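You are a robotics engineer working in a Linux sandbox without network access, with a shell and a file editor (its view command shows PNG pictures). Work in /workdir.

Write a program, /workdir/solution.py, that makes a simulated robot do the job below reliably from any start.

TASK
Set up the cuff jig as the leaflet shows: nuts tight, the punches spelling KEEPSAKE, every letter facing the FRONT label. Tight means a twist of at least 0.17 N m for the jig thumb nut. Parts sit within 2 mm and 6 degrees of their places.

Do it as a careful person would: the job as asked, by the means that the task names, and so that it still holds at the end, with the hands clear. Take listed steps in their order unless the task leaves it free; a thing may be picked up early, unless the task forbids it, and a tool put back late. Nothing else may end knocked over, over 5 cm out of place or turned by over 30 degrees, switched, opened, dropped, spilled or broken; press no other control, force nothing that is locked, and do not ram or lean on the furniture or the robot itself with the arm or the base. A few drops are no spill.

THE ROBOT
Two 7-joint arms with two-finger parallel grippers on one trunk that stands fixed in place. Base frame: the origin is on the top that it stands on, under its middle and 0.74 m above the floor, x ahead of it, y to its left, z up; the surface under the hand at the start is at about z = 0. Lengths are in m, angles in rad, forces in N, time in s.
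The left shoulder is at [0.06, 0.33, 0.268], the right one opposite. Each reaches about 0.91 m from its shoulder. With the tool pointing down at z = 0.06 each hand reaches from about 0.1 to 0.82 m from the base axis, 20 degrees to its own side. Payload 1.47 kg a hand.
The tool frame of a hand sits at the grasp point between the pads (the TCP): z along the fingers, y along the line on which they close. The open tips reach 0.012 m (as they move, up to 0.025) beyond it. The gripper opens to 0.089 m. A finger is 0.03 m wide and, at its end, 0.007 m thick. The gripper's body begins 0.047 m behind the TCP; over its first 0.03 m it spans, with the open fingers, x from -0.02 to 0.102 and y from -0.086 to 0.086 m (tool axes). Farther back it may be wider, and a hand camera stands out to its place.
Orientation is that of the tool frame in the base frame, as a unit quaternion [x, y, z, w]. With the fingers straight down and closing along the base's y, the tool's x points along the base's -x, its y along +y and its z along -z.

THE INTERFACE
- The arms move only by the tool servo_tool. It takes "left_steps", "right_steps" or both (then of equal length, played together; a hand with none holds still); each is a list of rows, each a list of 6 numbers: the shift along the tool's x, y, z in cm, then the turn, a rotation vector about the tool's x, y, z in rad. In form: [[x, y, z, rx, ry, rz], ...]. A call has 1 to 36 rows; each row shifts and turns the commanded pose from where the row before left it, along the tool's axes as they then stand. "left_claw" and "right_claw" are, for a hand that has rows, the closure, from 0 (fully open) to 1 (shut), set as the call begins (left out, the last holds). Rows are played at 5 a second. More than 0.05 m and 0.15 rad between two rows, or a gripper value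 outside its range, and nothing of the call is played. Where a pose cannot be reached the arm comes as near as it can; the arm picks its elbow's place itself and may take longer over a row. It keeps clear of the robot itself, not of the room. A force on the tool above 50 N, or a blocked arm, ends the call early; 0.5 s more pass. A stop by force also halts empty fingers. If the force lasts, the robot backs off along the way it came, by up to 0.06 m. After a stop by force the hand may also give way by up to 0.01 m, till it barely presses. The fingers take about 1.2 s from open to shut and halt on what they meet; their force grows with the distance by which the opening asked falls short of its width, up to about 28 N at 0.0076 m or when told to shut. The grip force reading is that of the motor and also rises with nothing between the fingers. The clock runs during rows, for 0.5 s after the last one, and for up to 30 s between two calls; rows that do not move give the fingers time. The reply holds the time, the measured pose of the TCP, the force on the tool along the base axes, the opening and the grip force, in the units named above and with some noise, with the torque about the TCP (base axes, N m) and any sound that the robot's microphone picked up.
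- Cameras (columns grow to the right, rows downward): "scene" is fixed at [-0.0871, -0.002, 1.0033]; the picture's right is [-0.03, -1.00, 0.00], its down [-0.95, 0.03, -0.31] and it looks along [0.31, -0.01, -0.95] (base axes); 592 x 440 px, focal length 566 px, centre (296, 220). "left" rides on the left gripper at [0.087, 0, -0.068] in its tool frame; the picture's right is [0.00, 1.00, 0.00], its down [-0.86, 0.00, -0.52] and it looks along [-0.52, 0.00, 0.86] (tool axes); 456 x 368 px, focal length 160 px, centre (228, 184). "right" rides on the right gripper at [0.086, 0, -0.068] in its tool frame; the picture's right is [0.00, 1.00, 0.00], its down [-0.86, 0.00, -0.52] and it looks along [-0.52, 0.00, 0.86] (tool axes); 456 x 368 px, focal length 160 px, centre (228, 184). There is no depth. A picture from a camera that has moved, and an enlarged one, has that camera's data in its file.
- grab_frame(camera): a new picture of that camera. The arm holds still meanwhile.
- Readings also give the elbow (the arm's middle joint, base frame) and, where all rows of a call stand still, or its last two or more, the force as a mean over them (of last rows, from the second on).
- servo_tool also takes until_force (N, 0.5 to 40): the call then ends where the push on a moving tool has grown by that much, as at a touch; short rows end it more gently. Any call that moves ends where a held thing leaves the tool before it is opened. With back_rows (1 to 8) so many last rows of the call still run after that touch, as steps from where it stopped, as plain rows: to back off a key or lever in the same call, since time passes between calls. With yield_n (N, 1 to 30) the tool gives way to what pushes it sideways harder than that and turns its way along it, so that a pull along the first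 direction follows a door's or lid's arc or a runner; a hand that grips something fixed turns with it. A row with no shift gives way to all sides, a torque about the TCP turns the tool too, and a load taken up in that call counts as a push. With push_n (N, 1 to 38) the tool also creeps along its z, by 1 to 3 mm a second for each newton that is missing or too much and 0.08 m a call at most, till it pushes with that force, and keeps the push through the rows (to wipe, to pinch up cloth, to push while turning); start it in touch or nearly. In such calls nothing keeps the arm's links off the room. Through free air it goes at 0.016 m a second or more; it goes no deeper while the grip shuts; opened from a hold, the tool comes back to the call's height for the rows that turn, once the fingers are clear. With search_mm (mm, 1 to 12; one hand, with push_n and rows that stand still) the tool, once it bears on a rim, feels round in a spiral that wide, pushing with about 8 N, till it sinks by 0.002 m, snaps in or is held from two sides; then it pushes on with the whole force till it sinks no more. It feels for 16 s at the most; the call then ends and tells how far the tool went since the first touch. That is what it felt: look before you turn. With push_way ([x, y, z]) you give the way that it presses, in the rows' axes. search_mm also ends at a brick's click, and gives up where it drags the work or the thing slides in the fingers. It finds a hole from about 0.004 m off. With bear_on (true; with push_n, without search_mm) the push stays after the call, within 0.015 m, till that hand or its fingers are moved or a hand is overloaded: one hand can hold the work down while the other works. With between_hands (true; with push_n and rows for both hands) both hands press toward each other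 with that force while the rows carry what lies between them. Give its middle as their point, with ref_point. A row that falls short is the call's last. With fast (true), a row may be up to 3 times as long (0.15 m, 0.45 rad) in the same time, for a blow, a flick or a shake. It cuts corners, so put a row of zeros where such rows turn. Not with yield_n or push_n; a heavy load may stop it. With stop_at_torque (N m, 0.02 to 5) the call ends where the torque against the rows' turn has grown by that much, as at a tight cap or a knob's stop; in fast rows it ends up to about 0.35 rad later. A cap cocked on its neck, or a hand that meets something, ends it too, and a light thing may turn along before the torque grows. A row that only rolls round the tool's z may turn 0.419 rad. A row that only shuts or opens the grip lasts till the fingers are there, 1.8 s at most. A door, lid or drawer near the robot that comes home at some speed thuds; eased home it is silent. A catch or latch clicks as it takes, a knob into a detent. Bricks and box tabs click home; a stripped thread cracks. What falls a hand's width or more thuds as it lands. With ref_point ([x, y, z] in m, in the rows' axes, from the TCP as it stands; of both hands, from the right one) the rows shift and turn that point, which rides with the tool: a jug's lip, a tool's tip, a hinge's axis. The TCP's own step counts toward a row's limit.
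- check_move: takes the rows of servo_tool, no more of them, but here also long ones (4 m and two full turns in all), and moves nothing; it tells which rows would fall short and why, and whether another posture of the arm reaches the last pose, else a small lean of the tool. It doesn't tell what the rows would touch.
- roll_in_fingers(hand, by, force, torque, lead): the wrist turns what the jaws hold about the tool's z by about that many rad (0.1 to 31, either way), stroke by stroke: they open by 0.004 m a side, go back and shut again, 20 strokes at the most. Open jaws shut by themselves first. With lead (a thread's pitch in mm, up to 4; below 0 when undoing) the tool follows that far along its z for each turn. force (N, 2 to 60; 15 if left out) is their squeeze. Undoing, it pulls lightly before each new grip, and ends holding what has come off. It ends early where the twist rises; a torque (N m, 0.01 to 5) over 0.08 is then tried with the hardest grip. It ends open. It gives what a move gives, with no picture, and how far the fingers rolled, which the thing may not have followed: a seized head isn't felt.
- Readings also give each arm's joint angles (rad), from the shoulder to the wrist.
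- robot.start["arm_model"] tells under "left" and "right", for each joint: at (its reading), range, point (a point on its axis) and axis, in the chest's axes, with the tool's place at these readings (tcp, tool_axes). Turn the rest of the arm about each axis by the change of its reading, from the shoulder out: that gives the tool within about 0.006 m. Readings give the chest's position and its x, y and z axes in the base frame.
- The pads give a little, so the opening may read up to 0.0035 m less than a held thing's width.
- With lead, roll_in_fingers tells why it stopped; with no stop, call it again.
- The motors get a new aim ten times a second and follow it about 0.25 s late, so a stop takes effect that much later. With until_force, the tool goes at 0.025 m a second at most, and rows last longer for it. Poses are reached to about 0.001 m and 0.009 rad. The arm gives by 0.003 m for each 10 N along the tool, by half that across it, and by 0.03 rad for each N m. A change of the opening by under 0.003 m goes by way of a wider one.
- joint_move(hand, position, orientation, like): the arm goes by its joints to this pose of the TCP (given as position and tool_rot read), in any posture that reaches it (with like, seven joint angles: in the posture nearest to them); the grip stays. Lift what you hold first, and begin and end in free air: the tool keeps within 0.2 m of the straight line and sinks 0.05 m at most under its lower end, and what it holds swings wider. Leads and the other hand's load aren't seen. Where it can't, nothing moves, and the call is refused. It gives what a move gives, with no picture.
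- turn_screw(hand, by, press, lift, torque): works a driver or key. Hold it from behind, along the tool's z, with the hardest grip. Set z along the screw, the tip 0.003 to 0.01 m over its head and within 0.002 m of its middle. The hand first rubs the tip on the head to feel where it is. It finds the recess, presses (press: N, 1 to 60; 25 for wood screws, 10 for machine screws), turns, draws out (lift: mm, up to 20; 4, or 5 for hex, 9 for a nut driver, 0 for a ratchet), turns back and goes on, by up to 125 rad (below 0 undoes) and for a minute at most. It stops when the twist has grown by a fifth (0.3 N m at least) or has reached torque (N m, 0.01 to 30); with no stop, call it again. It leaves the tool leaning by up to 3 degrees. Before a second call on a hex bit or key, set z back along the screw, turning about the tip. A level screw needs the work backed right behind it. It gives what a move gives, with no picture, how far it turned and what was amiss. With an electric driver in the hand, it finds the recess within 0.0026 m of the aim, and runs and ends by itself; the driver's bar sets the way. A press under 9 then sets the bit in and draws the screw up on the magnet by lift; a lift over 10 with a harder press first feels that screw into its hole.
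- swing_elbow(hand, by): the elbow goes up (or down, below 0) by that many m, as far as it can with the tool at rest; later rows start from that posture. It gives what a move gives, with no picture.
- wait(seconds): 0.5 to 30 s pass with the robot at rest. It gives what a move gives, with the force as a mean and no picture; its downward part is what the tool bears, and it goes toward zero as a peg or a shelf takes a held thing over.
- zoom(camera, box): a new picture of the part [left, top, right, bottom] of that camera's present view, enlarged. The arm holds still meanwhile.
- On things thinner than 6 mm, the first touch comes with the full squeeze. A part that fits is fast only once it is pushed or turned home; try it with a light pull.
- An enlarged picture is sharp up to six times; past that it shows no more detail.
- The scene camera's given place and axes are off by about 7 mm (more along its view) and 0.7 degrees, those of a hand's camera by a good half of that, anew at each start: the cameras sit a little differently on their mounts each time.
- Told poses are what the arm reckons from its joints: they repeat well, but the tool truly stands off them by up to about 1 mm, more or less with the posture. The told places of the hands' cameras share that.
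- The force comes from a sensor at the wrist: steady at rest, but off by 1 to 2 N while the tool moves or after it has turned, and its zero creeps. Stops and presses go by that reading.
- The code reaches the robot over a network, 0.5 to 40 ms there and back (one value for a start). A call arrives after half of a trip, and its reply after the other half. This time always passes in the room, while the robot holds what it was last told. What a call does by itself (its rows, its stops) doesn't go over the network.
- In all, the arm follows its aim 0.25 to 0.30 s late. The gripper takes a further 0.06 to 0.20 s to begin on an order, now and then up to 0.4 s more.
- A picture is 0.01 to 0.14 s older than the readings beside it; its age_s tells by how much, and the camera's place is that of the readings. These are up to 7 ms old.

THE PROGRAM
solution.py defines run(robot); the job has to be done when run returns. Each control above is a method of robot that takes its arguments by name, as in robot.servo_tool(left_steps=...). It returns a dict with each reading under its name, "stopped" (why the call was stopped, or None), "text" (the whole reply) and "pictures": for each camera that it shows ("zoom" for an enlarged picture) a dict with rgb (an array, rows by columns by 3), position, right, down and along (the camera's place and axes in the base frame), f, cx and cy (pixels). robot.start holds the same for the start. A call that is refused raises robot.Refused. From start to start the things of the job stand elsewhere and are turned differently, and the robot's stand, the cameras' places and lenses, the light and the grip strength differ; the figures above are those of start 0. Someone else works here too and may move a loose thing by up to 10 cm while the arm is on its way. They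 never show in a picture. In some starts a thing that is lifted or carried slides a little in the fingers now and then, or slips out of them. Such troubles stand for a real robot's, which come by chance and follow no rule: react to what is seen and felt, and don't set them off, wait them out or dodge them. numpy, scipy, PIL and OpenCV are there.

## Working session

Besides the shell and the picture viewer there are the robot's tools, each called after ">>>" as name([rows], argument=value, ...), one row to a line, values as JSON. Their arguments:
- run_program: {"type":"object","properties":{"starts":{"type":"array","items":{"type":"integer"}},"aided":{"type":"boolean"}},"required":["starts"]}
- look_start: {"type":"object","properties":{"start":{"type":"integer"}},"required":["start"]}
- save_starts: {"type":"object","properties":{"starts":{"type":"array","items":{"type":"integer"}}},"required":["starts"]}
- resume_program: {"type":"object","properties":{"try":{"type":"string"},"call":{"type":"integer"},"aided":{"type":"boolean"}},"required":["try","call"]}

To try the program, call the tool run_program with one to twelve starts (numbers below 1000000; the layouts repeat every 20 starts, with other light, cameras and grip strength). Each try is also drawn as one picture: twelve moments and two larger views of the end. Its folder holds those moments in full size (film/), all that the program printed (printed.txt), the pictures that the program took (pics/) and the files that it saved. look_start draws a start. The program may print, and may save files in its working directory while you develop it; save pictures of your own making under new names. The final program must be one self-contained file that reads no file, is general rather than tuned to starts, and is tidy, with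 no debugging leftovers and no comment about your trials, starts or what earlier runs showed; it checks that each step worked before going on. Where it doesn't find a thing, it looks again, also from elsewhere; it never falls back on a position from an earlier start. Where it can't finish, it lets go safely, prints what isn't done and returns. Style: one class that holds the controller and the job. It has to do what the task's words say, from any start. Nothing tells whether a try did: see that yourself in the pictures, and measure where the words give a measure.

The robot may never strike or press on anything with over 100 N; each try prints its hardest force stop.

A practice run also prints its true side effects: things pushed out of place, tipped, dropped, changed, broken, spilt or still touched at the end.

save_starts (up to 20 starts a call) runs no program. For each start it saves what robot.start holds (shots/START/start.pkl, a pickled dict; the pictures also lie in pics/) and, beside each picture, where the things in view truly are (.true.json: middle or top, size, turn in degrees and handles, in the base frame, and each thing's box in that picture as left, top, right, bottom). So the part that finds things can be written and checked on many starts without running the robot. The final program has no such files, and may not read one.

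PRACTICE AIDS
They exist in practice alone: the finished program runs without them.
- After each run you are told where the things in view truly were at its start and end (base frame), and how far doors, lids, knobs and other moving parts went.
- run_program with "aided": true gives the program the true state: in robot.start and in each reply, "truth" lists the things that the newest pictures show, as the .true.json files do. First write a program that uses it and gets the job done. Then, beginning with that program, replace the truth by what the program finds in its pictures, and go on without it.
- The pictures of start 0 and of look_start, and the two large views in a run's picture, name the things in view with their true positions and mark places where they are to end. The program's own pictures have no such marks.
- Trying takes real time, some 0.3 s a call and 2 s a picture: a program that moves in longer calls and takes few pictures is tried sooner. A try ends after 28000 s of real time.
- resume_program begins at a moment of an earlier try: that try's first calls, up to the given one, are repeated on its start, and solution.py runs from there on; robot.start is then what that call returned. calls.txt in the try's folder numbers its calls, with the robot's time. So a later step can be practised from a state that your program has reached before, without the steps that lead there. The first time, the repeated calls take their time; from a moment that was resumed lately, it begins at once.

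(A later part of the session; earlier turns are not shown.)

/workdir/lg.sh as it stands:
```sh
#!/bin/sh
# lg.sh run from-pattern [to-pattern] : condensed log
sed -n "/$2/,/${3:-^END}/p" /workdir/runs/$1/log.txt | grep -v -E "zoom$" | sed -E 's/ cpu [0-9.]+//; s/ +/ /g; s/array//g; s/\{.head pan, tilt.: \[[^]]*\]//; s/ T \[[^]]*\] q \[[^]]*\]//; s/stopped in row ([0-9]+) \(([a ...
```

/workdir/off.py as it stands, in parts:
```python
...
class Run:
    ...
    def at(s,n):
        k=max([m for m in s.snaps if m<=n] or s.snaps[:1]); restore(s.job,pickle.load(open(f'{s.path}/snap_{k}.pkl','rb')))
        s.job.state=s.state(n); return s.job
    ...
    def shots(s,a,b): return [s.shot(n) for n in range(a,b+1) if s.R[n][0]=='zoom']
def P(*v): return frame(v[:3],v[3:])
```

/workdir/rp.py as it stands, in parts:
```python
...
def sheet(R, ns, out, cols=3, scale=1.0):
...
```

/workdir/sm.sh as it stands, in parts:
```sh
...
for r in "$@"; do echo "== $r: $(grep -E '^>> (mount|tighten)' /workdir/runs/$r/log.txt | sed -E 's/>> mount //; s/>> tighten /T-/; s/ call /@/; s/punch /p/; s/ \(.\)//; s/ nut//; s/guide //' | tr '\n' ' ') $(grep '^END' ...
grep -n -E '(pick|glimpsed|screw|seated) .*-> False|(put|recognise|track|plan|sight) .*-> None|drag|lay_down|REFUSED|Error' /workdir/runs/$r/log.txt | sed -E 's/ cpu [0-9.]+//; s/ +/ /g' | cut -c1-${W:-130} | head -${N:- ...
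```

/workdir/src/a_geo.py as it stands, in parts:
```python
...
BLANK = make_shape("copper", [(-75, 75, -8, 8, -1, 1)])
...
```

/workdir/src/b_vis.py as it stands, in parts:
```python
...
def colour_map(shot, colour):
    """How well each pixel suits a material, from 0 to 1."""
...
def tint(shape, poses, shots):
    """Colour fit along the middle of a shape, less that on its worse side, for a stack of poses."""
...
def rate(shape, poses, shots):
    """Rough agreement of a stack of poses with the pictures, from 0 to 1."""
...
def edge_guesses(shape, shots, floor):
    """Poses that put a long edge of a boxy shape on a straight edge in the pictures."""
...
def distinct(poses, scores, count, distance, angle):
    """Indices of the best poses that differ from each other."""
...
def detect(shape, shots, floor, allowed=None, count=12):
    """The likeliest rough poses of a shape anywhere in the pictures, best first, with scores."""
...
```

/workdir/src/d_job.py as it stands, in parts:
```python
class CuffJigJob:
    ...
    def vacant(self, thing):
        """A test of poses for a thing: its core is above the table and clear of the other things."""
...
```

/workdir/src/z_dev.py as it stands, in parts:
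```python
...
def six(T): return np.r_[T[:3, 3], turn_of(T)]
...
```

```bash
cd /workdir && sed -n '481,$p' src/d_job.py
```

```text
        corners = np.vstack([corners_of(box) for box in hand_boxes(70)[6:]] + [square(0, 16, 5, fingertip(70))])

        def leaning(tools):
            tilt = np.degrees(np.arccos(-tools[..., 2, 2].clip(-1, 1)))
            bottom = (tools[..., 2, :3] @ corners.T).min(-1) + tools[..., 2, 3]
            return np.where((tilt < 92) & (bottom > 0) & (abs(tools[..., 2, 1]) < 0.72), (tilt / 25) ** 2, np.inf)

        grasps, widths = (held.grasp[None], [held.width]) if held else (shape.grasps, shape.widths)
        first_cost = np.zeros(1) if held else shape.costs + leaning(part.pose @ grasps)
        pick_price = cache(lambda index: 0 if held else price(part.pose @ grasps[index], widths[index]))
        usable = np.flatnonzero(np.isfinite(first_cost))
        for base, places in islice(self.destinations(part), bool(held), None):
            goals = base.pose @ places if base else places
            costs = first_cost[usable] + leaning(goals[:, None] @ grasps[usable])
            best, least = None, 30.0
            for goal, index in zip(*np.unravel_index(np.argsort(costs, axis=None), costs.shape)):
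                cost, index = costs[goal, index], usable[index]
                if cost >= least:
                    break
                cost += pick_price(index)
                if cost < least:
                    tool = goals[goal] @ grasps[index]
                    cost += price(tool, widths[index])
                if cost < least:
                    view = placed(raised(goals[goal], shape.entry + 4), corners_of(shape.bounds))
                    cost += 3 * screened(view, (raised(tool, shape.entry) @ MOUNT)[:3, 3], self.scene(part)).mean()
                if cost < least:
                    best = Record(grasp=grasps[index], width=widths[index], gap=gap, base=base, place=places[goal])
                    least = cost
            if best:
                return best
        return None

    def plan_drag(self, part):
        """A tool pose with shut fingers on a lying part and a shift that draws it into the open, or None."""
        if part.pose[2, 3] > self.floor + 24:
            return None
        points, price = placed(part.pose, part.shape.points), self.grasp_judge(part, 0)
        maps = [self.relief(margin, part) for margin in (0, 8, 16, 24)]
        fingers = hand_skin(0, 0)[0]

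        def crowding(shift):
            way = [(maps[0], points + share * shift) for share in (0.25, 0.5, 0.75, 1)]
            end = [(heights, points + shift) for heights in maps]
            return (10 * sum(np.mean(heights[map_cell(at)] > at[:, 2] + 3) for heights, at in way)
                    + sum(np.mean(abs(heights[map_cell(at)] - self.floor) > 3) for heights, at in end))

        own = np.zeros(MAP_SIZE, np.float32)
        np.maximum.at(own, map_cell(points), points[:, 2])
        own = cv2.dilate(own, np.ones((3, 3)))
        spots = points[distinct(frame(points), -norm(points - part.pose[:3, 3], axis=1), 25, 8, 360)]
        for shift in sorted(circle(0, 35, 0)[::3, :3], key=crowding)[:6]:
            for spot, yaw in product(spots, range(0, 360, 15)):
                tool = downward(spot, self.bearing(spot) - 180 + yaw)
                tool = raised(tool, -headroom(own, tool, fingers))
                if price(tool, 0) < 4 and price(frame(shift) @ tool, 0) < 4:
                    return tool, shift
        return None

    # ------------------------------------------------------------ handling

    def holds(self, plan):
        return abs(self.opening - plan.width + 1) < 3.5

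    def approach(self, tool, opening):
        """Bring the hand a little above a pose, with the fingers at an opening; True if it got there."""
        above = backed(tool, 32)
        if not self.travel(above):
            return False
        self.grip(opening)
        return self.servo([above], pace=20) and apart(self.tool, above)[0] < 4

    def let_go(self, plan):
        self.grip(plan.width + 2 * plan.gap)
        self.load = self.load[:0]
        self.servo([backed(self.tool, 35)], pace=15)

    def drag(self, tool, shift):
        """Draw a part that can't be gripped where it lies into the open, under the finger tips."""
        self.blocked_poses.append(tool)
        if self.approach(tool, 0):
            if not self.servo([raised(tool, -5)], pace=4, until_force=4):
                self.servo([frame(shift) @ self.tool], pace=3, push_n=6)
            self.servo([raised(self.tool, 35)], pace=15)

    def pick(self, part, plan):
        """Grip a part, after a last look at it from close by; True if it is in the fingers."""
        tool = part.pose @ plan.grasp
        if not self.approach(tool, plan.width + 2 * plan.gap):
            self.blocked_poses.append(tool)
            return False
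        pose = self.track(part, self.close_ups(part.shape, [part.pose]))
        if pose is None:
            return False
        part.pose, tool = pose, raised(pose @ plan.grasp, -1.5 * (part.shape is BLANK))
        self.settle(backed(tool, 24), plan.gap / 4)
        touched = not self.servo([tool], pace=4, until_force=4)
        if apart(self.tool, tool)[0] < 4.5:
            # A flat blank is only caught if the finger tips stay pressed on what it lies on.
            press = {"push_n": 5} if part.shape is BLANK and (touched or pose[2, 3] < self.floor + 4) else {}
            if press:
                self.servo([self.tool] * 5, **press)
            plan.grasp = inv(pose) @ raised(tool, self.tool[2, 3] - tool[2, 3])
            self.servo([self.tool] * 4, 0, **press)
            if self.holds(plan):
                return True
        self.blocked_poses.append(tool)
        self.let_go(plan)
        return False

    def carry(self, part, plan):
        """Bring a held part over its destination."""
        self.load = placed(inv(plan.grasp), part.shape.points)
        if self.holds(plan):
            goal = (plan.base.pose @ plan.place if plan.base else plan.place) @ plan.grasp
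            path = self.route(goal, 14)[::3]
            self.servo([*path, raised(goal, min(path[-1, 2, 3] - goal[2, 3], part.shape.entry + 14))], pace=20)

    def sight(self, part, plan):
        """The grasp as the part now sits in the fingers, and the pose of its destination if that is seen."""
        shape, place = part.shape, plan.base.pose @ plan.place if plan.base else plan.place
        shots = self.close_ups(shape, [self.tool @ inv(plan.grasp), raised(place, shape.entry / 2)])
        tool = shots[0].tool
        pose = fit_held(part, tool @ inv(plan.grasp), shots, self.scene())
        if max(apart(pose, tool @ inv(plan.grasp))) > 2.5:
            plan.grasp = inv(pose) @ tool
        if plan.base:
            base = self.track(plan.base, shots, [(shape, pose)])
            place = None if base is None else base @ plan.place
        return inv(pose) @ tool, place

    def lower(self, goal, shape):
        """Feel the way down to a goal; returns how far above it the tool was stopped."""
        gap = self.tool[2, 3] - goal[2, 3]
        for _ in range(4):
            self.servo([raised(self.tool, -gap - 2)], pace=1 + shape.entry / 15, until_force=4)
            before, gap = gap, self.tool[2, 3] - goal[2, 3]
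            if gap < shape.short or gap > min(shape.entry - 2, before - 2):
                break
        if shape is NUT and shape.short <= gap < shape.entry + 2:
            self.servo([self.tool] * 2, push_n=6, search_mm=3, push_way=(-self.tool[2, :3]).tolist())
        return self.tool[2, 3] - goal[2, 3]

    def put(self, part, plan):
        """Take a held part to its destination and set it down; returns its pose if it went all the way."""
        shape, base_checked = part.shape, False
        self.carry(part, plan)
        for _ in range(8):
            if not self.holds(plan):
                break
            grasp, place = self.sight(part, plan)
            if place is None and not base_checked:
                self.locate(plan.base.base or plan.base)
                self.carry(part, plan)
                base_checked = True
                continue
            place = plan.base.pose @ plan.place if place is None else place
            goal = place @ grasp
            if self.grasp_judge(part, 2)(goal, plan.width) == np.inf:
                break
            hover = raised(goal, shape.entry + 4 if plan.base else 6)
            far = apart(self.tool, hover)[0] > 3
            self.settle(hover, 1.0 if far or shape is PUNCH else 0.4)
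            if not far and self.holds(plan):
                if self.lower(goal, shape) < shape.short:
                    return place
                self.servo([hover], pace=10)
        return None

    def lay_down(self):
        """Lower whatever is held onto the freest part of the mat."""
        room = self.free_mat(self.relief(3))
        goal = self.tool
        goal[:2, 3] = np.unravel_index(room.argmax(), room.shape) + MAP_CORNER
        if room.any():
            self.servo(self.route(goal, 20)[::3], pace=20)
        self.servo([raised(self.tool, -self.tool[2, 3])], pace=4, until_force=4)

    def move(self, part, plan):
        """Take a part to its destination, or else set it aside; True if it was set down, not lost."""
        in_hole = part.shape is PUNCH and abs(part.pose[2, 2]) > 0.96
        lift = 28 * part.pose[:3, 2] * np.sign(part.pose[2, 2]) if in_hole else 8 * UP
        self.servo([frame(lift) @ self.tool], pace=10)
        part.pose = None
        place = self.put(part, plan)
        if place is None and self.holds(plan):
            aside = self.plan(part, plan.gap, plan)
            place, plan = aside and self.put(part, aside), aside or plan
        if place is None and self.holds(plan):
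            self.lay_down()
        lost = self.tool @ inv(plan.grasp)
        part.pose = raised(lost, self.floor + 20 - lost[2, 3]) if place is None else place
        self.let_go(plan)
        return place is not None

    def seated(self, part):
        """Whether the part's last seen pose is its seat, where studs, stops or a slot leave it hardly any play."""
        off = inv(part.base.pose @ part.seat) @ part.pose
        aside, height, turn = norm(off[:2, 3]), off[2, 3], apart(off, part.shape.alike)[1].min()
        if part.shape is NUT:
            return aside < 2.5 and -9 < height < 3 and off[2, 2] > 0.99
        if part.shape is PUNCH:
            return aside < 3 and -4 < height < 2.5 and turn < 15
        return aside < 2.2 and -4 < height + abs(off[2, 0]) * part.shape.bounds[0, 1] < 1.8 and turn < 6

    def fetch(self, part):
        """Move a part once, with the right arm if that can get at it; False if it was lost on the way."""
        for hand in ("right", "left"):
            self.use(hand)
            plan = self.plan(part, 4.5) or self.plan(part, 2)
            if plan:
                return not self.pick(part, plan) or self.move(part, plan)
            pull = self.plan_drag(part)
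            if pull:
                self.drag(*pull)
                return True
        raise RuntimeError(f"the {part.name} lies where the hands can't get at it")

    def glimpsed(self, punch):
        """Whether a picture from where the hand is shows a punch and its letter at the expected pose."""
        shots = self.close_ups(PUNCH, [punch.pose])
        pose = self.track(punch, shots)
        return pose is not None and lettering(pose, shots, self.scene(punch))[punch.letter][1] > 0.7

    def mount(self, part):
        """Make one move that brings a part towards its seat, and see what came of it."""
        if part.pose is None:
            self.locate(part)
        kept = self.fetch(part)
        if not (part.shape is PUNCH and self.seated(part) and self.glimpsed(part)):
            self.grip(89)
            self.locate(part)
            if not kept or apart(part.pose, part.base.pose @ part.seat)[0] < 8 and not self.seated(part):
                self.review()
        part.mounted = self.seated(part)

    def wrench(self, nut, jig):
        """Tool pose on the axis of a nut's stud, with the pads round the nut's rim."""
        stud = (jig @ nut.seat)[:3, 3]
        return downward([*stud[:2], nut.pose[2, 3] - 3 + fingertip(24)], self.bearing(stud) - 180)

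    def screw(self, tool):
        """Roll the nut under the tool down its 1 mm thread until the twist is reached; True if it was."""
        self.settle(raised(tool, 14))
        self.servo([tool], pace=3, until_force=5)
        lowest = placed(self.bar.pose, BAR.points)[:, 2].max() + fingertip(24) + 3.5
        for _ in range(5):
            if apart(self.tool, tool)[0] > 4:
                break
            self.state = self.robot.roll_in_fingers(hand=self.hand, by=31, lead=1.0, torque=TWIST)
            if "torque" in (self.state["stopped"] or ""):
                return True
            tool[:3, :3] = downward(UP, np.degrees(np.arctan2(-self.tool[0, 1], self.tool[1, 1])))[:3, :3]
            tool[2, 3] = max(tool[2, 3] - self.state["fingers rolled"] / (2 * np.pi), lowest)
            self.settle(tool, 1.2)
        return False

    def tighten(self, nut):
        """Run a nut down and tighten it, with an arm that has room to turn there."""
        self.use("right" if norm((nut.pose[:3, 3] - self.shoulders["right"])[:2]) > 222 else "left")
        if self.approach(self.wrench(nut, self.jig.pose), 36):
            jig = self.track(self.jig, [self.photograph(nut.pose[None, :3, 3], 50)])
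            if jig is not None:
                nut.tight = self.screw(self.wrench(nut, jig))
                self.grip(36)
                self.servo([raised(self.tool, 35)], pace=15)
        self.grip(89)
        nut.mounted = False
        self.review()
        nut.pose = raised(self.jig.pose @ nut.seat, -6 * nut.tight)
        self.locate(nut)
        nut.mounted = self.seated(nut)
        nut.tight = nut.tight and nut.mounted and nut.pose[2, 3] < self.bar.pose[2, 3] + 18.5

    def loose_parts(self):
        """The mounted parts that could still leave their seats."""
        covers = {self.blank.name: [self.bar], self.bar.name: self.nuts}
        return [part for part in self.assembly(self.jig)[1:]
                if not part.tight and not any(cover.mounted for cover in covers.get(part.name, ()))]

    def review(self):
        """Look at the jig again, and at whether the parts on it are still in their seats."""
        self.grip(89)
        self.locate(self.jig)
        parts, poses = self.loose_parts(), [self.jig.pose, raised(self.jig.pose, 35)]
        shots = [shot for _ in self.views(poses[1][:3, 3]) for shot in self.close_ups(JIG, poses)] if parts else []
        for part in parts:
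            pose = self.recognise(part, [part.pose], shots)
            part.pose = part.pose if pose is None else pose
            if pose is None or not self.seated(part):
                self.locate(part)
            part.mounted = self.seated(part)

    # ------------------------------------------------------------ the job

    def open_steps(self):
        """(action, part) for all that is still to do, in the leaflet's order."""
        return ([(self.mount, part) for part in (self.blank, self.bar, *self.nuts) if not part.mounted]
                + [(self.tighten, nut) for nut in self.nuts if not nut.tight]
                + [(self.mount, punch) for punch in self.punches if not punch.mounted])

    def run(self):
        try:
            self.use("right")
            self.survey()
            self.work()
        except (RuntimeError, self.robot.Refused) as trouble:
            print(f"Stopped: {trouble}. Not done:",
                  ", ".join(f"{action.__name__} {part.name}" for action, part in self.open_steps()))
            if len(self.load):
                self.lay_down()
                self.grip(self.opening + 10)
        self.withdraw()

    def work(self):
        while self.open_steps():
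            action, part = self.open_steps()[0]
            part.tries += 1
            if part.tries > 14:
                raise RuntimeError(f"too many tries with the {part.name}")
            action(part)
            if not self.open_steps():
                self.review()


def run(robot):
    CuffJigJob(robot).run()
```

```bash
cd /workdir && cat src/z_dev.py off.py mkres.py ed.py; ./lg.sh 016_start23 'calibrate' | cut -c1-200
```

```text
# ================= development harness =================
import pickle, time, traceback, zlib
np.set_printoptions(precision=1, suppress=True, linewidth=200)
LOG = None
def six(T): return np.r_[T[:3, 3], turn_of(T)]
def ypr(T):
    return np.r_[T[:3, 3], Rotation.from_matrix((T @ frame(turn=[0, 180, 0]))[:3, :3]).as_euler('ZYX', degrees=True)]
def log(*a):
    print(*a, file=LOG, flush=True)
class Recorder:
    def __init__(s, robot):
        s.r, s.start, s.Refused, s.n, s.truth = robot, robot.start, robot.Refused, 0, []
        s.f = open('rec.pkl', 'wb'); pickle.dump(robot.start, s.f)
    def __getattr__(s, name):
        def call(**kw):
            s.n += 1
            try: out = getattr(s.r, name)(**kw)
            except s.Refused as e:
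                pickle.dump((name, kw, str(e)), s.f); log('   ', s.n, name, 'REFUSED', e, np.round(kw.get('position', 0), 3).tolist()); raise
            pickle.dump((name, kw, out), s.f); s.f.flush()
            if name != 'zoom':
                h = kw.get('hand') or [k for k in kw if k.endswith('_steps')][0][:-6]
                T = frame(1000 * np.array(out[h + '_position']), Rotation.from_quat(out[h + '_tool_rot']).as_rotvec(degrees=True))
                extra = {k: v for k, v in out.items() if k[:4] not in ('left', 'righ', 'ches', 'text', 'trut', 'pict', 'stop', 't')}
                log('     .', s.n, name[:5], h[0], 't', out['t'], ypr(T), 'w', round(1000 * out[h + '_gripper_width'], 1), 'F', out[h + '_force'], *(['T', out[h + '_torque'], 'q', out[h + '_joint angles']] if name[:4] == 'roll' or out['stopped'] else []), out['stopped'] or '', {k: v for k, v in extra.items() if k[:4] != 'head'} or '', 'SEARCH' if 'search_mm' in kw else '')
            else: s.truth = out.get('truth') or []; log('     .', s.n, 'zoom')
            return out
        return call
NAMES = dict(steel='cuff jig', copper='copper cuff blank', blue='blue guide bar', brass='jig thumb nut', dark='cuff punch', wood='')
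def err(job, shape, pose):
    c = [t for t in job.robot.truth if t['name'] == NAMES[shape.colour]]
    if not c or pose is None: return ''
    t = min(c, key=lambda t: norm(np.array(t['centre']) * 1000 - pose[:3, 3]))
    return 'ERR %s tilt %s/%.1f' % (pose[:3, 3] - np.array(t['centre']) * 1000 + UP * 33.5 * (shape is JIG), t['tilt'], np.degrees(np.arccos(min(1, pose[2, 2]))))
_fit = fit
QS = []
def fit(*a, **k):
    out = _fit(*a, **k); QS.append(round(float(out[1]), 2)); return out
_ce, _rp = chamfer_evidence, read_punch
def chamfer_evidence(*a):
    out = _ce(*a); QS.insert(0, ('chamfer', float(out))); return out
def read_punch(*a):
    out = _rp(*a); QS.insert(0, out[0]); return out
def show(v):
    if isinstance(v, np.ndarray): return six(v) if v.shape == (4, 4) else v if v.size < 8 else '..'
    if isinstance(v, Record): return v.name if hasattr(v, 'name') else ('grasp', six(v.grasp), v.base and v.base.name, six(v.place)) if hasattr(v, 'grasp') else '.'
    if isinstance(v, (list, tuple)): return '[%d]' % len(v)
    return v
def hook(name):
    f = getattr(CuffJigJob, name)
    def g(self, *a, **k):
        big = name in ('mount', 'tighten', 'survey', 'locate', 'review')
        if name in ('mount', 'tighten'): pickle.dump(snapshot(self), open('snap_%d.pkl' % self.robot.n, 'wb'))
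        if big: log('>>', name, *[show(v) for v in a[:1]], 'call', self.robot.n)
        del QS[:]; t = time.process_time()
        old = a[1].grasp if name == 'sight' else None
        out = f(self, *a, **k)
        more = ''
        if name in ('recognise', 'track'): more = err(self, a[0].shape, out)
        if name == 'sight': more = 'slid %s %s' % (six(inv(old) @ a[1].grasp @ inv(old)) * 0 + np.r_[inv(out[0])[:3, 3] - inv(old)[:3, 3], turn_of(inv(out[0]) @ old)], err(self, a[0].shape, self.tool @ inv(out[0])))
        if name == 'calibrate': more = '%s %s' % (self.mounts[self.hand][:3, 3] - MOUNT[:3, 3], err(self, JIG, self.jig.pose))
        if name == 'read_rack': more = [p.letter for p in self.punches if p.pose is not None]
        if name == 'seated': more = six(inv(a[0].base.pose @ a[0].seat) @ a[0].pose)
        if name == 'settle': more = np.r_[self.tool[:3, 3] - a[0][:3, 3], turn_of(self.tool @ inv(a[0]))]
        if not big: log('  ', name, *[show(v) for v in a[:1] if name != 'settle'], '->', show(out), QS[:14] or '', more, 'cpu %.1f' % (time.process_time() - t))
        del QS[:]
        return out
    g.__name__ = name
    setattr(CuffJigJob, name, g)
def snapshot(job):
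    return dict(hand=job.hand, mounts=job.mounts, grey=job.grey, floor=job.floor, offsets=job.offsets,
                maps=zlib.compress(pickle.dumps((np.uint16(job.ground.round()), np.uint8(job.room > 0)))),
                things=[(t.pose, t.mounted, t.tight) for t in [job.jig, job.rack, *job.parts]])
def restore(job, s):
    job.hand, job.mounts, job.grey, job.floor, job.offsets = s['hand'], s['mounts'], s['grey'], s['floor'], s['offsets']
    g, r = pickle.loads(zlib.decompress(s['maps'])); job.ground = np.float32(g); job.room = cv2.distanceTransform(r, cv2.DIST_L2, 3)
    for t, v in zip([job.jig, job.rack, *job.parts], s['things']): t.pose, t.mounted, t.tight = v
for _n in 'mount tighten survey locate review recognise track sight calibrate read_rack seated glimpsed settle plan pick carry put lower screw find_front drag plan_drag lay_down'.split():
    if hasattr(CuffJigJob, _n): hook(_n)
def scenario(job):
    job.run()
def run(robot):
    global LOG
    LOG = open('log.txt', 'w')
    for h in ('left', 'right'):
        if h not in robot.start.setdefault('pictures', {}): robot.start['pictures'][h] = robot.grab_frame(camera=h)['pictures'][h]
    job = CuffJigJob(Recorder(robot))
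    try: scenario(job)
    except Exception: log(traceback.format_exc()); print(traceback.format_exc()[-600:])
    log('END', job.state['t'], [(p.name, p.mounted) for p in job.parts if not p.mounted], [n.tight for n in job.nuts])
import pickle,glob,time,sys,os,zlib,re
exec(''.join(open('/workdir/src/'+f).read() for f in ('a_geo.py','b_vis.py','c_plan.py','d_job.py')))
exec(''.join(open('/workdir/dv.py').readlines()[2:]))
from rp import recs
_z=open('/workdir/src/z_dev.py').read()
exec(_z[_z.index('def snapshot'):_z.index('for _n in')])
class Run:
        s.path=path; s.R=recs(path); s.job=CuffJigJob(Record(start=s.R[0][2]))
        s.snaps=sorted(int(re.findall(r'snap_(\d+)',f)[0]) for f in glob.glob(path+'/snap_*.pkl'))
        if s.snaps: s.at(s.snaps[-1])
    def at(s,n):
        k=max([m for m in s.snaps if m<=n] or s.snaps[:1]); restore(s.job,pickle.load(open(f'{s.path}/snap_{k}.pkl','rb')))
        s.job.state=s.state(n); return s.job
    def state(s,n):
        while s.R[n][0]=='zoom' or isinstance(s.R[n][2],str): n-=1
        return s.R[n][2]
    def shot(s,n):
        name,kw,out=s.R[n]; j=s.job; h=kw['camera']; p=out['pictures']['zoom']
        t=make_shot(p,frame(j.offsets[h])@j.tool_behind(p),j.mounts[h],1000*s.state(n)[h+'_gripper_width'],j.grey); t.truth=out.get('truth'); t.n=n; return t
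    def shots(s,a,b): return [s.shot(n) for n in range(a,b+1) if s.R[n][0]=='zoom']
def P(*v): return frame(v[:3],v[3:])
import sys,base64,os
run,n,code=sys.argv[1:4]
b=base64.b64encode(open(f'runs/{run}/snap_{n}.pkl','rb').read())
open('src/s_res.py','w').write(f"import base64\ndef P(*v): return frame(v[:3], v[3:])\ndef scenario(job):\n    restore(job, pickle.loads(base64.b64decode({b!r})))\n"+''.join('    '+l+'\n' for l in code.split('\n')))
os.system('./build.sh dev src/s_res.py')
def sub(path, old, new, count=1):
    s=open(path).read(); assert s.count(old)>=1,(path,old); open(path,'w').write(s.replace(old,new,count))
def cut(path, a, b, new):
    s=open(path).read(); i=s.index(a); j=s.index(b,i) if b else len(s); open(path,'w').write(s[:i]+new+s[j:])
A,B,C,D,Z=['/workdir/src/'+f for f in ('a_geo.py','b_vis.py','c_plan.py','d_job.py','z_dev.py')]
 calibrate -> None [0.35, 0.19, 0.55, 0.44, 0.35, 0.34, 0.28, 0.55, 0.55, 0.29, 0.22, 0.29, 0.31, 0.62] [ 2. -2.2 1.1] ERR [-0.2 -0.1 -0.3] tilt 0/0.0
>> survey call 14
 . 16 joint r t 28.1 [ 199.6 -120. 143.2 -179.9 -0.1 -0. ] w 88.7 F [-0.1, -1.8, -0.4] 
 . 18 joint r t 32.5 [ 199.5 -119.7 143. 0.1 -0.1 0.1] w 88.7 F [-0.1, -0.4, -0.2] 
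 find_front -> None 
 . 20 joint r t 34.5 [ 339.8 -109.9 343.5 -1.9 20.2 -0.1] w 88.7 F [-0.1, -0.4, 0.3] 
 . 22 joint r t 39.2 [ 339.8 -110.3 343.3 178. 20.1 -0.1] w 88.7 F [0.4, -1.8, -0.9] 
>> locate rack call 23
 . 24 joint r t 42.5 [228.7 102.4 142.9 128.6 0.1 0.3] w 88.7 F [0.0, -1.7, -0.4] 
 . 26 joint r t 45.7 [ 228.8 102. 142.7 -111.3 -0.2 0. ] w 88.7 F [0.1, -1.5, -0.5] 
 . 28 joint r t 48.9 [228.3 102.1 143.3 8.9 -0.2 -0. ] w 88.7 F [0.0, 0.3, -0.1] 
 recognise rack -> [229.8 95.9 8.2 -0. 0. -89.9] [0.8, 0.8, 0.8, 0.52, 0.45] 
 . 30 joint r t 55.8 [230.2 96.4 182.7 128.6 -0. -0.1] w 88.7 F [0.1, -1.9, -0.7] 
 . 32 joint r t 59.0 [ 229.6 95.9 182.2 -111.8 -0.1 -0.1] w 88.7 F [0.0, -1.8, -0.4] 
 . 34 joint r t 62.2 [230. 95.9 182. 8.5 0. 0. ] w 88.7 F [-0.1, 0.2, 0.3] 
 read_rack -> None ['S', 'E', 'K', 'A', 'E', 'P', 'E', 'K', 0.82, 0.88, 0.94, 0.86, 0.72, 0.86] ['K', 'E', 'E', 'P', 'S', 'A', 'K', 'E']
>> locate guide bar call 35
 . 36 servo r t 65.5 [229.4 95.3 252.7 8.4 0. 0. ] w 88.7 F [-0.2, 0.0, 0.0] 
 . 37 joint r t 70.9 [ 440.3 -334.8 252.7 59.1 -0.2 0.1] w 88.7 F [-0.1, -1.0, -0.1] 
 . 39 joint r t 74.1 [ 440.1 -335.4 206.9 179.2 0.1 0.1] w 88.7 F [-0.1, -1.8, -0.4] 
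 . 41 servo r t 75.2 [ 439.8 -335.2 253.2 179.1 0.2 0.1] w 88.7 F [-0.2, -2.1, -0.6] 
 . 42 joint r t 78.2 [ 439.9 -335.1 252.5 -60.7 0.1 0.1] w 88.7 F [0.3, -0.9, 0.0] 
 recognise guide bar -> [ 439. -333.3 9.4 4.5 -4.6 -88.8] [('chamfer', 0.0), 0.81, 0.61, 0.61] ERR [ 1. -0.3 -0.6] tilt 180/5.8
 . 44 servo r t 81.3 [ 440.2 -335.4 267. -60.7 0.1 0.1] w 88.7 F [-0.2, -0.9, -0.2] 
 . 45 joint r t 87.0 [ 439.1 -333.2 266.4 59.5 15. -0. ] w 88.7 F [0.0, -1.0, -0.7] 
 . 47 joint r t 90.4 [ 438.4 -332.8 253.2 179.5 14.9 0.1] w 88.7 F [0.3, -1.7, -0.3] 
 . 49 joint r t 93.8 [ 439.5 -333.3 234.9 -60.6 15.1 -0.2] w 88.7 F [0.1, -0.9, -0.1] 
 recognise guide bar -> [ 439.1 -333.3 9.5 4.4 -4.4 -88.8] [('chamfer', 0.0), 0.88, 0.48, 0.48] ERR [ 1.1 -0.3 -0.5] tilt 180/5.6
>> locate left nut call 50
 . 51 joint r t 100.6 [ 270.8 -251.1 191.9 80.5 0. 0. ] w 88.7 F [0.0, -1.0, -0.1] 
 . 53 joint r t 103.8 [ 270.8 -250.6 153.9 -159.3 -0.2 0.2] w 88.7 F [0.1, -1.8, -0.4] 
 . 55 joint r t 106.9 [ 271.1 -251. 153.5 -39.4 -0. 0.3] w 88.7 F [0.0, -0.7, 0.0] 
 recognise left nut -> [ 231.8 -266.2 14.8 -0. -0. -179.6] [0.91, 0.46, 0.46] ERR [-0.2 -0.2 -0.2] tilt 0/0.0
>> locate right nut call 56
 . 57 joint r t 114.1 [ 283.7 -355.8 150.3 53.4 0. 0. ] w 88.7 F [-0.3, -1.0, 0.0] 
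 . 59 joint r t 117.3 [ 284. -355.5 150.7 173.8 0. 0.1] w 88.7 F [-0.2, -1.6, -0.6] 
 . 61 joint r t 120.5 [ 283.7 -354.8 149.8 -66.4 -0. 0.2] w 88.7 F [-0.2, -1.0, -0.4] 
 recognise right nut -> [ 217.7 -345.2 15. 0. -0. 171.4] [0.95, 0.48, 0.48] ERR [-0.3 -0.2 -0. ] tilt 0/0.0
>> locate blank call 62
 . 63 servo r t 123.9 [ 284.4 -355.4 310.3 -66.4 0. 0.3] w 88.7 F [0.0, -0.9, -0.1] 
 . 64 joint r t 129.3 [ 53. 56.5 309.4 151. 0.1 0.1] w 88.7 F [0.0, -1.8, -0.8] 
 . 66 joint r t 132.5 [ 52.9 56.6 309.8 -88.9 0.1 0.1] w 88.7 F [0.1, -1.4, -0.6] 
 . 68 joint r t 135.7 [ 53.9 56.3 309.9 30.9 0. 0.3] w 88.7 F [-0.1, 0.5, 0.0] 
 recognise blank -> [123.2 -5. 1.1 15.1 -16.6 -89. ] [0.52, 0.52, 0.52, 0.52, 0.52] ERR [-211.8 115. -19.9] tilt 0/20.2
 . 70 joint r t 142.8 [123.5 -5.5 309.6 139.1 0. 0. ] w 88.7 F [-0.2, -1.6, -0.4] 
 . 72 joint r t 146.0 [ 122.9 -4.5 309.9 -100.9 -0. -0.2] w 88.7 F [-0.3, -1.5, -0.5] 
 . 74 joint r t 149.2 [123.7 -5. 309.3 19.1 -0. -0. ] w 88.7 F [-0.2, 0.3, 0.0] 
 recognise blank -> [121.8 -7.2 4.1 -0.1 -0.1 -89.9] [0.47, 0.46, 0.46, 0.46, 0.46] ERR [-213.2 112.8 -16.9] tilt 0/0.1
>> mount blank call 75
 plan blank -> None 
 plan blank -> None 
 plan_drag blank -> None 
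 . 76 joint r t 156.0 [ 363.4 -183.3 813.3 -43.7 -23.4 46.7] w 88.7 F [0.6, -0.2, -0.7] 
 . 77 servo l t 156.8 [363.5 183.7 813.3 16.1 -42.6 -31.4] w 88.7 F [-0.1, -0.3, 0.4] 
 . 78 joint l t 159.6 [ 199.7 -119.6 167.7 0.3 0. -0.2] w 88.7 F [-0.2, -0.2, -0.3] 
 . 80 joint l t 162.9 [ 200. -119.8 167.7 90.2 -0.1 -0.2] w 88.7 F [-1.1, -0.7, 0.4] 
 . 82 joint l t 166.2 [ 199.8 -120.6 169. 179.9 0.1 -0.2] w 88.7 F [-1.5, -0.7, 0.0] 
 . 84 joint l t 172.1 [ 199.6 -119.7 168.1 -45. -0.1 0.1] w 88.7 F [-0.1, 0.3, 0.3] 
 calibrate -> None [0.28, 0.48, 0.25, 0.25, 0.23, 0.37, 0.36, 0.65, 0.65, 0.64, 0.45, 0.44, 0.62, 0.43] [ 5.5 2.8 -3.4] ERR [ 0.4 -0.2 -0.5] tilt 0/0.0
 plan blank -> None 
 plan blank -> None 
 plan_drag blank -> None 
 . 86 servo l t 176.7 [ 199.8 -119.8 250.2 -44.9 0. 0.1] w 88.7 F [0.1, 0.3, 0.0] 
END 176.7 [('blank', False), ('guide bar', False), ('left nut', False), ('right nut', False), ('punch 1 (K)', False), ('punch 2 (E)', False), ('punch 3 (E)', False), ('punch 4 (P)', False), ('punch 5 
```

```bash
cd /workdir && cat rp.py dv.py; python3 rp.py runs/016_start23 3 0.75 21-21 23-23 65-75; python3 -c "
from PIL import Image; print(Image.open('/workdir/v/s.png').size)"
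```

```text
import pickle, numpy as np, cv2
def recs(path):
    f=open(path+'/rec.pkl','rb'); out=[('start',{},pickle.load(f))]
    while True:
        try: out.append(pickle.load(f))
        except EOFError: return out
def sheet(R, ns, out, cols=3, scale=1.0):
    ims=[]
    for n in ns:
        if R[n][0]!='zoom': continue
        im=np.ascontiguousarray(R[n][2]['pictures']['zoom']['rgb'][...,::-1]).copy()
        im=cv2.resize(im,(int(640*scale),int(516*scale)),interpolation=cv2.INTER_AREA)
        cv2.putText(im,str(n),(5,20),0,0.7,(0,0,255),2); ims.append(im)
    while len(ims)%cols: ims.append(0*ims[0])
    cv2.imwrite(out,np.vstack([np.hstack(ims[i:i+cols]) for i in range(0,len(ims),cols)]))
if __name__=='__main__':
    import sys
    R=recs(sys.argv[1]); ns=[]
    for a in sys.argv[4:]:
        ns+=list(range(int(a.split('-')[0]),int(a.split('-')[-1])+1))
    sheet(R,ns,'v/s.png',int(sys.argv[2]),float(sys.argv[3]))
import pickle,glob,time,sys,os
exec(open('/workdir/src/a_geo.py').read()+open('/workdir/src/b_vis.py').read())
np.set_printoptions(precision=2,suppress=True,linewidth=170)
def told(d):
    T=np.eye(4);T[:3,:3]=Rotation.from_matrix(np.c_[d['right'],d['down'],d['along']]).as_matrix();T[:3,3]=np.array(d['position'])*1000
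    return T@inv(MOUNT)
def load(f,mount=MOUNT,grey=1):
    d=pickle.load(open(f,'rb'));s=make_shot(d,told(d),mount,d['state']['right_gripper_width']*1000,grey);s.truth=d.get('truth');s.name=f;return s
def six(T): return np.r_[T[:3,3],turn_of(T)]
def draw(shot,items,scene=(),whole=False,dots=True):
    im=np.uint8(shot.rgb.clip(0,255)).copy()
    if whole: shot=Record(**{**vars(shot),'clear':np.pad(np.ones_like(shot.clear)[3:-3,3:-3],3)})
    for sh,T in items:
        e=measure(shot,sh,T,.4,[*items,*scene])
        for u,o,f in zip(project(shot,e.points),e.offsets,e.found): cv2.circle(im,(int(u[0]*16),int(u[1]*16)),10,((0,255,0) if abs(o)<.3 else (255,255,0)) if f and abs(o)<.5 else (255,0,0),-1,cv2.LINE_AA,4)
    return im
def sheet(out,ims,cols=4):
    ims=[np.uint8(np.dstack([i]*3)*255) if i.ndim==2 else i for i in ims]
    while len(ims)%cols:ims.append(ims[0]*0)
    cv2.imwrite(out,np.vstack([np.hstack(ims[i:i+cols]) for i in range(0,len(ims),cols)])[...,::-1])
(1440, 1161)
```

View /workdir/v/s.png

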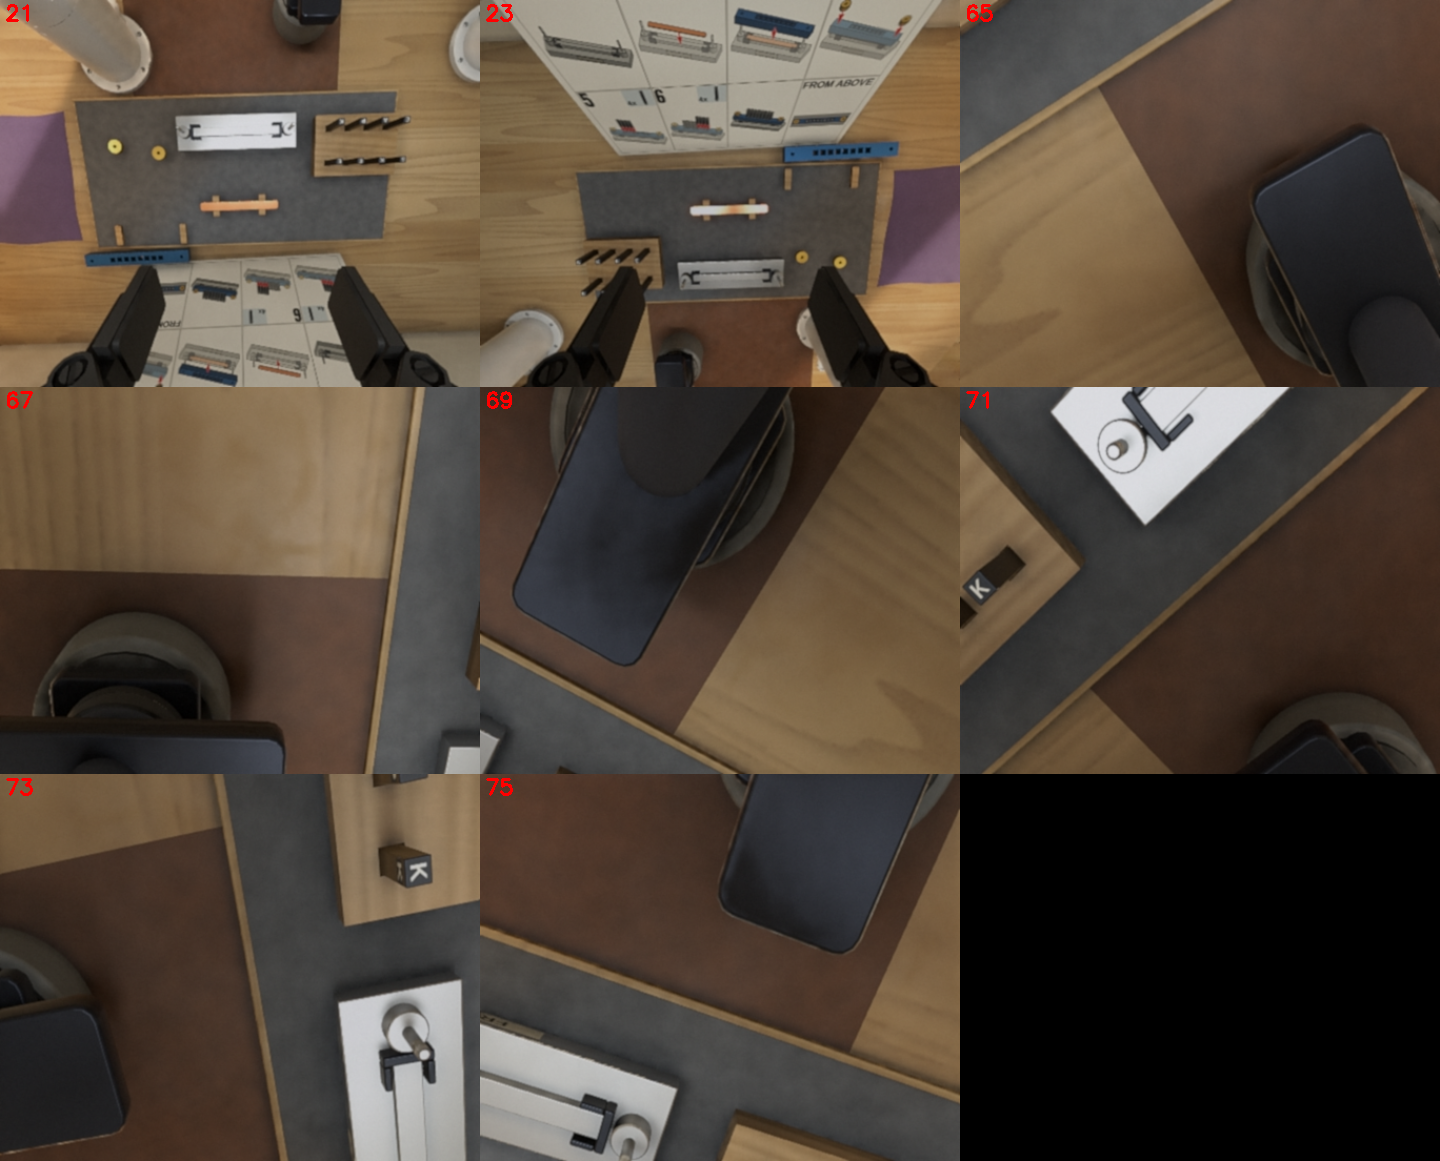

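```bash
cd /workdir && grep -h "recognise blank" runs/01[3-6]*/log.txt | sed -E 's/ cpu [0-9.]+//; s/ +/ /g; s/recognise blank//' | cut -c1-150; cat > t3.py <<'E'
from off import *
r=Run('runs/016_start23'); j=r.at(75); j.blank.pose=None
sh=r.shots(21,23)
p,s=detect(BLANK,sh,j.floor,j.vacant(j.blank),40)
for i in distinct(p,s,6,50,360): print(six(p[i]),s[i], tint(BLANK,p[i:i+1],sh))
T=P(335,-120,21,0,0,-90)[None]
print(rate(BLANK,T,sh),tint(BLANK,T,sh))
g=edge_guesses(BLANK,sh,j.floor); d=norm(g[:,:3,3]-T[0,:3,3],axis=1); print(len(g),np.sort(d)[:10]); t=tint(BLANK,g,sh); print((t>0.25).sum(), np.sort(-t)[[0,1000,5000,11999]], t[np.argsort(d)[:10]])
sheet('v/a.png',[colour_map(s,'copper') for s in sh],2)
E
python3 t3.py
```

```text
  -> [ 334.5 -120.1 21.5 0.1 0.1 -89.9] [0.78, 0.78, 0.78, 0.78, 0.77] ERR [-0.5 -0.1 0.5] tilt 0/0.1
  -> [ 199.1 -119.6 36.2 0. 0. -90. ] [0.87, 0.86, 0.85, 0.86, 0.87] ERR [ 0.1 -0.6 0.2] tilt 0/0.1
  -> [335.5 -70. 20.9 -0.1 -0.1 -90.1] [0.79, 0.79, 0.79, 0.79, 0.79] ERR [ 0.5 -0. -0.1] tilt 0/0.1
  -> [200.4 -69.2 36. -0.1 -0.1 -90.3] [0.83, 0.83, 0.83, 0.83, 0.83] ERR [ 0.4 -0.2 -0. ] tilt 0/0.2
  -> [ 335. -119.4 20.2 0. 0. -90. ] [0.84, 0.84, 0.84, 0.84, 0.84] ERR [ 0. 0.6 -0.8] tilt 0/0.0
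  -> [ 200.4 -118.8 35.1 0. 0. -90.1] [0.76, 0.76, 0.76, 0.76, 0.76] ERR [ 0.4 0.2 -0.9] tilt 0/0.0
  -> [434.7 -19.8 20.7 -0. -0. -89.9] [0.79, 0.79, 0.79, 0.79, 0.79] ERR [-0.3 0.2 -0.3] tilt 0/0.1
  -> [299.5 -19.5 35.7 -0.1 -0.1 -89.8] [0.76, 0.76, 0.77, 0.76, 0.76] ERR [-0.5 0.5 -0.3] tilt 0/0.1
  -> [299.3 -19.9 35.3 0.1 0.1 -89.8] [0.73, 0.74, 0.73] ERR [-0.7 0.1 -0.7] tilt 0/0.1
  -> [ 334.7 -120. 20.6 0. 0. -90. ] [0.83, 0.83, 0.83, 0.83, 0.83] ERR [-0.3 0. -0.4] tilt 0/0.0
  -> [ 199.6 -119.1 35.6 -0.1 -0.1 -89.8] [0.77, 0.76, 0.76, 0.76, 0.76] ERR [-0.4 -0.1 -0.4] tilt 0/0.1
  -> [ 334.5 -120.2 20.5 -0.2 -0.2 -89.9] [0.73, 0.74, 0.74, 0.74, 0.74] ERR [-0.5 -0.2 -0.5] tilt 0/0.2
  -> [ 199.7 -120.2 35.5 -0.2 -0.2 -90.3] [0.84, 0.84, 0.84, 0.84, 0.84] ERR [-0.3 -0.2 -0.5] tilt 0/0.3
  -> [ 334.9 -119.7 20.9 0.1 0.1 -90. ] [0.81, 0.81, 0.8, 0.8, 0.81] ERR [-0.1 0.3 -0.1] tilt 0/0.1
  -> [ 200.2 -120. 35.6 0.2 0.2 -89.9] [0.84, 0.84, 0.84, 0.84, 0.84] ERR [ 0.2 0. -0.4] tilt 0/0.2
  -> [335.1 -69.6 20.7 -0. -0. -89.9] [0.8, 0.8, 0.8, 0.8, 0.8] ERR [ 0.1 0.4 -0.3] tilt 0/0.1
  -> [200. -69.3 35.9 0. 0. -89.8] [0.74, 0.74, 0.74, 0.74, 0.74] ERR [-0. -0.3 -0.1] tilt 0/0.1
  -> [ 335. -119.5 20.3 0. 0. -89.9] [0.86, 0.86, 0.86, 0.86, 0.86] ERR [-0. 0.5 -0.7] tilt 0/0.0
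  -> [ 200.6 -119.1 34.9 0.1 0.1 -90. ] [0.8, 0.81, 0.8, 0.81, 0.81] ERR [-0.4 -0.1 -1.1] tilt 0/0.1
  -> [ 335. -119.7 20.6 0. 0. -90. ] [0.87, 0.87, 0.87, 0.87, 0.87] ERR [-0. 0.3 -0.4] tilt 0/0.0
  -> [ 199.3 -119. 35. 0. 0. -90.1] [0.81, 0.81, 0.81, 0.81, 0.81] ERR [-0.7 -0. -1. ] tilt 0/0.1
  -> [334.8 -69.2 20.6 -0.1 -0.1 -89.9] [0.81, 0.82, 0.82, 0.81, 0.81] ERR [-0.2 0.8 -0.4] tilt 0/0.1
  -> [199.2 -69.2 35.5 -0.1 -0.1 -89.9] [0.84, 0.84, 0.84, 0.84, 0.84] ERR [-0.8 -0.2 -0.5] tilt 0/0.1
  -> [ 334.8 -120.3 20.8 0.1 0.1 -89.9] [0.87, 0.87, 0.87, 0.87, 0.87] ERR [-0.2 -0.3 -0.2] tilt 0/0.1
  -> [ 199.9 -119.8 35.2 -0.1 -0.1 -89.8] [0.85, 0.85, 0.85, 0.85, 0.85] ERR [-0.1 -0.8 -0.8] tilt 0/0.1
  -> [335. -69.8 20.9 -0.1 -0.1 -90. ] [0.81, 0.81, 0.81, 0.81, 0.81] ERR [-0. 0.2 -0.1] tilt 0/0.2
  -> [199.7 -69.3 35.5 -0.1 -0.1 -90.2] [0.75, 0.75, 0.75, 0.74, 0.75] ERR [-0.3 -0.3 -0.5] tilt 0/0.2
  -> [434.4 -70.5 20. -0.1 -0.1 -89.9] [0.84, 0.84, 0.85, 0.85, 0.85] ERR [-0.6 -0.5 -1. ] tilt 0/0.1
  -> [299.2 -71. 35.7 0.2 0.2 -89.9] [0.69, 0.69, 0.69, 0.69, 0.69] ERR [-0.8 -1. -0.3] tilt 0/0.3
  -> [434.8 -19.7 20.9 0.1 0.1 -89.9] [0.86, 0.86, 0.86, 0.85, 0.85] ERR [-0.2 0.3 -0.1] tilt 0/0.1
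  -> [300.1 -19.4 36.2 0. 0. -89.9] [0.85, 0.84, 0.85, 0.85, 0.85] ERR [0.1 0.6 0.2] tilt 0/0.0
  -> [ 385.9 -119.7 21.4 -0.1 -0.1 -89.8] [0.84, 0.84, 0.84, 0.84, 0.84] ERR [0.9 0.3 0.4] tilt 0/0.1
  -> [ 251.3 -119.3 36.2 -0.1 -0.1 -89.9] [0.82, 0.82, 0.82, 0.82, 0.81] ERR [ 0.3 -0.3 0.2] tilt 0/0.1
  -> [123.2 -5. 1.1 15.1 -16.6 -89. ] [0.52, 0.52, 0.52, 0.52, 0.52] ERR [-211.8 115. -19.9] tilt 0/20.2
  -> [121.8 -7.2 4.1 -0.1 -0.1 -89.9] [0.47, 0.46, 0.46, 0.46, 0.46] ERR [-213.2 112.8 -16.9] tilt 0/0.1
  -> [ 335.1 -120. 21.1 -0.1 -0.1 -90. ] [0.81, 0.81, 0.81, 0.81, 0.81] ERR [ 0.1 -0. 0.1] tilt 0/0.1
  -> [ 199.6 -119.4 36.2 -0.1 -0.1 -90.1] [0.81, 0.81, 0.81, 0.8, 0.81] ERR [-0.4 -0.4 0.2] tilt 0/0.1
  -> None 
  -> [ 335.1 -119.6 21.2 -0. -0. -90. ] [0.83, 0.83, 0.83, 0.83, 0.83] ERR [0.1 0.4 0.2] tilt 0/0.0
  -> [ 200. -119.9 36.2 0.1 0.1 -89.8] [0.78, 0.78, 0.78, 0.77, 0.78] ERR [-0. 0.1 0.2] tilt 0/0.1
  -> [ 335. -119.8 20.8 -0. -0. -90. ] [0.87, 0.87, 0.87, 0.87, 0.87] ERR [-0. 0.2 -0.2] tilt 0/0.0
  -> [ 199.3 -119.3 35.5 -0. -0. -90.1] [0.82, 0.82, 0.82, 0.82, 0.82] ERR [-0.7 0.7 -0.5] tilt 0/0.0
  -> [ 334.8 -119.8 21.2 -0.2 -0.2 -89.9] [0.82, 0.82, 0.82, 0.82, 0.82] ERR [-0.2 0.2 0.2] tilt 0/0.2
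  -> [ 200. -120.2 36.1 -0.1 -0.1 -89.7] [0.75, 0.75, 0.74, 0.75, 0.75] ERR [-0. -0.2 0.1] tilt 0/0.1
  -> [ 335.4 -120. 20.5 -0. -0. -89.9] [0.87, 0.87, 0.87, 0.87, 0.87] ERR [ 0.4 -0. -0.5] tilt 0/0.0
  -> [ 200.6 -119.3 35.5 -0.2 -0.2 -89.9] [0.84, 0.84, 0.84, 0.84, 0.84] ERR [ 0.6 0.7 -0.5] tilt 0/0.2
  -> [ 335.2 -119.9 20.3 -0.1 -0.1 -89.9] [0.82, 0.82, 0.82, 0.82, 0.82] ERR [ 0.2 0.1 -0.7] tilt 0/0.1
  -> [ 200. -119.5 35.3 -0.1 -0.1 -90. ] [0.82, 0.82, 0.82, 0.83, 0.82] ERR [-0. -0.5 -0.7] tilt 0/0.1
  -> [ 335.5 -119.4 20.7 0.1 0.1 -89.9] [0.85, 0.85, 0.85, 0.85, 0.85] ERR [ 0.5 0.6 -0.3] tilt 0/0.1
  -> [ 199.8 -118.9 35.7 0.1 0.1 -89.9] [0.84, 0.84, 0.84, 0.84, 0.84] ERR [ 0.8 0.1 -0.3] tilt 0/0.1
[ 53.33  56.38   8.28   2.56 -35.41 175.89] 0.4757744858197015 [0.54]
[ 195.13 -396.54   77.1     1.7   -51.78   39.39] 0.4545736300039454 [0.42]
[ 80.93  29.07  74.23   9.02 -49.85 -15.26] 0.44858799439996777 [0.71]
[ 14.24 -14.72  37.62 -63.77   8.82 153.27] 0.44295479944274974 [0.5]
[ 476.69  -82.7    84.37 -108.32   -6.54 -133.38] 0.437713050610066 [0.45]
[ 328.33 -126.75   68.     17.02  -14.85  -89.63] 0.41777250687998563 [0.39]
[0.53] [0.21]
2160 [3.24 3.37 3.49 3.53 3.55 3.58 3.63 3.78 3.86 3.92]Traceback (most recent call last):
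  File "/workdir/t3.py", line 8, in <module>
    g=edge_guesses(BLANK,sh,j.floor); d=norm(g[:,:3,3]-T[0,:3,3],axis=1); print(len(g),np.sort(d)[:10]); t=tint(BLANK,g,sh); print((t>0.25).sum(), np.sort(-t)[[0,1000,5000,11999]], t[np.argsort(d)[:10]])
                                                                                                                                                   ~~~~~~~~~~~^^^^^^^^^^^^^^^^^^^^^
IndexError: index 5000 is out of bounds for axis 0 with size 2160
```

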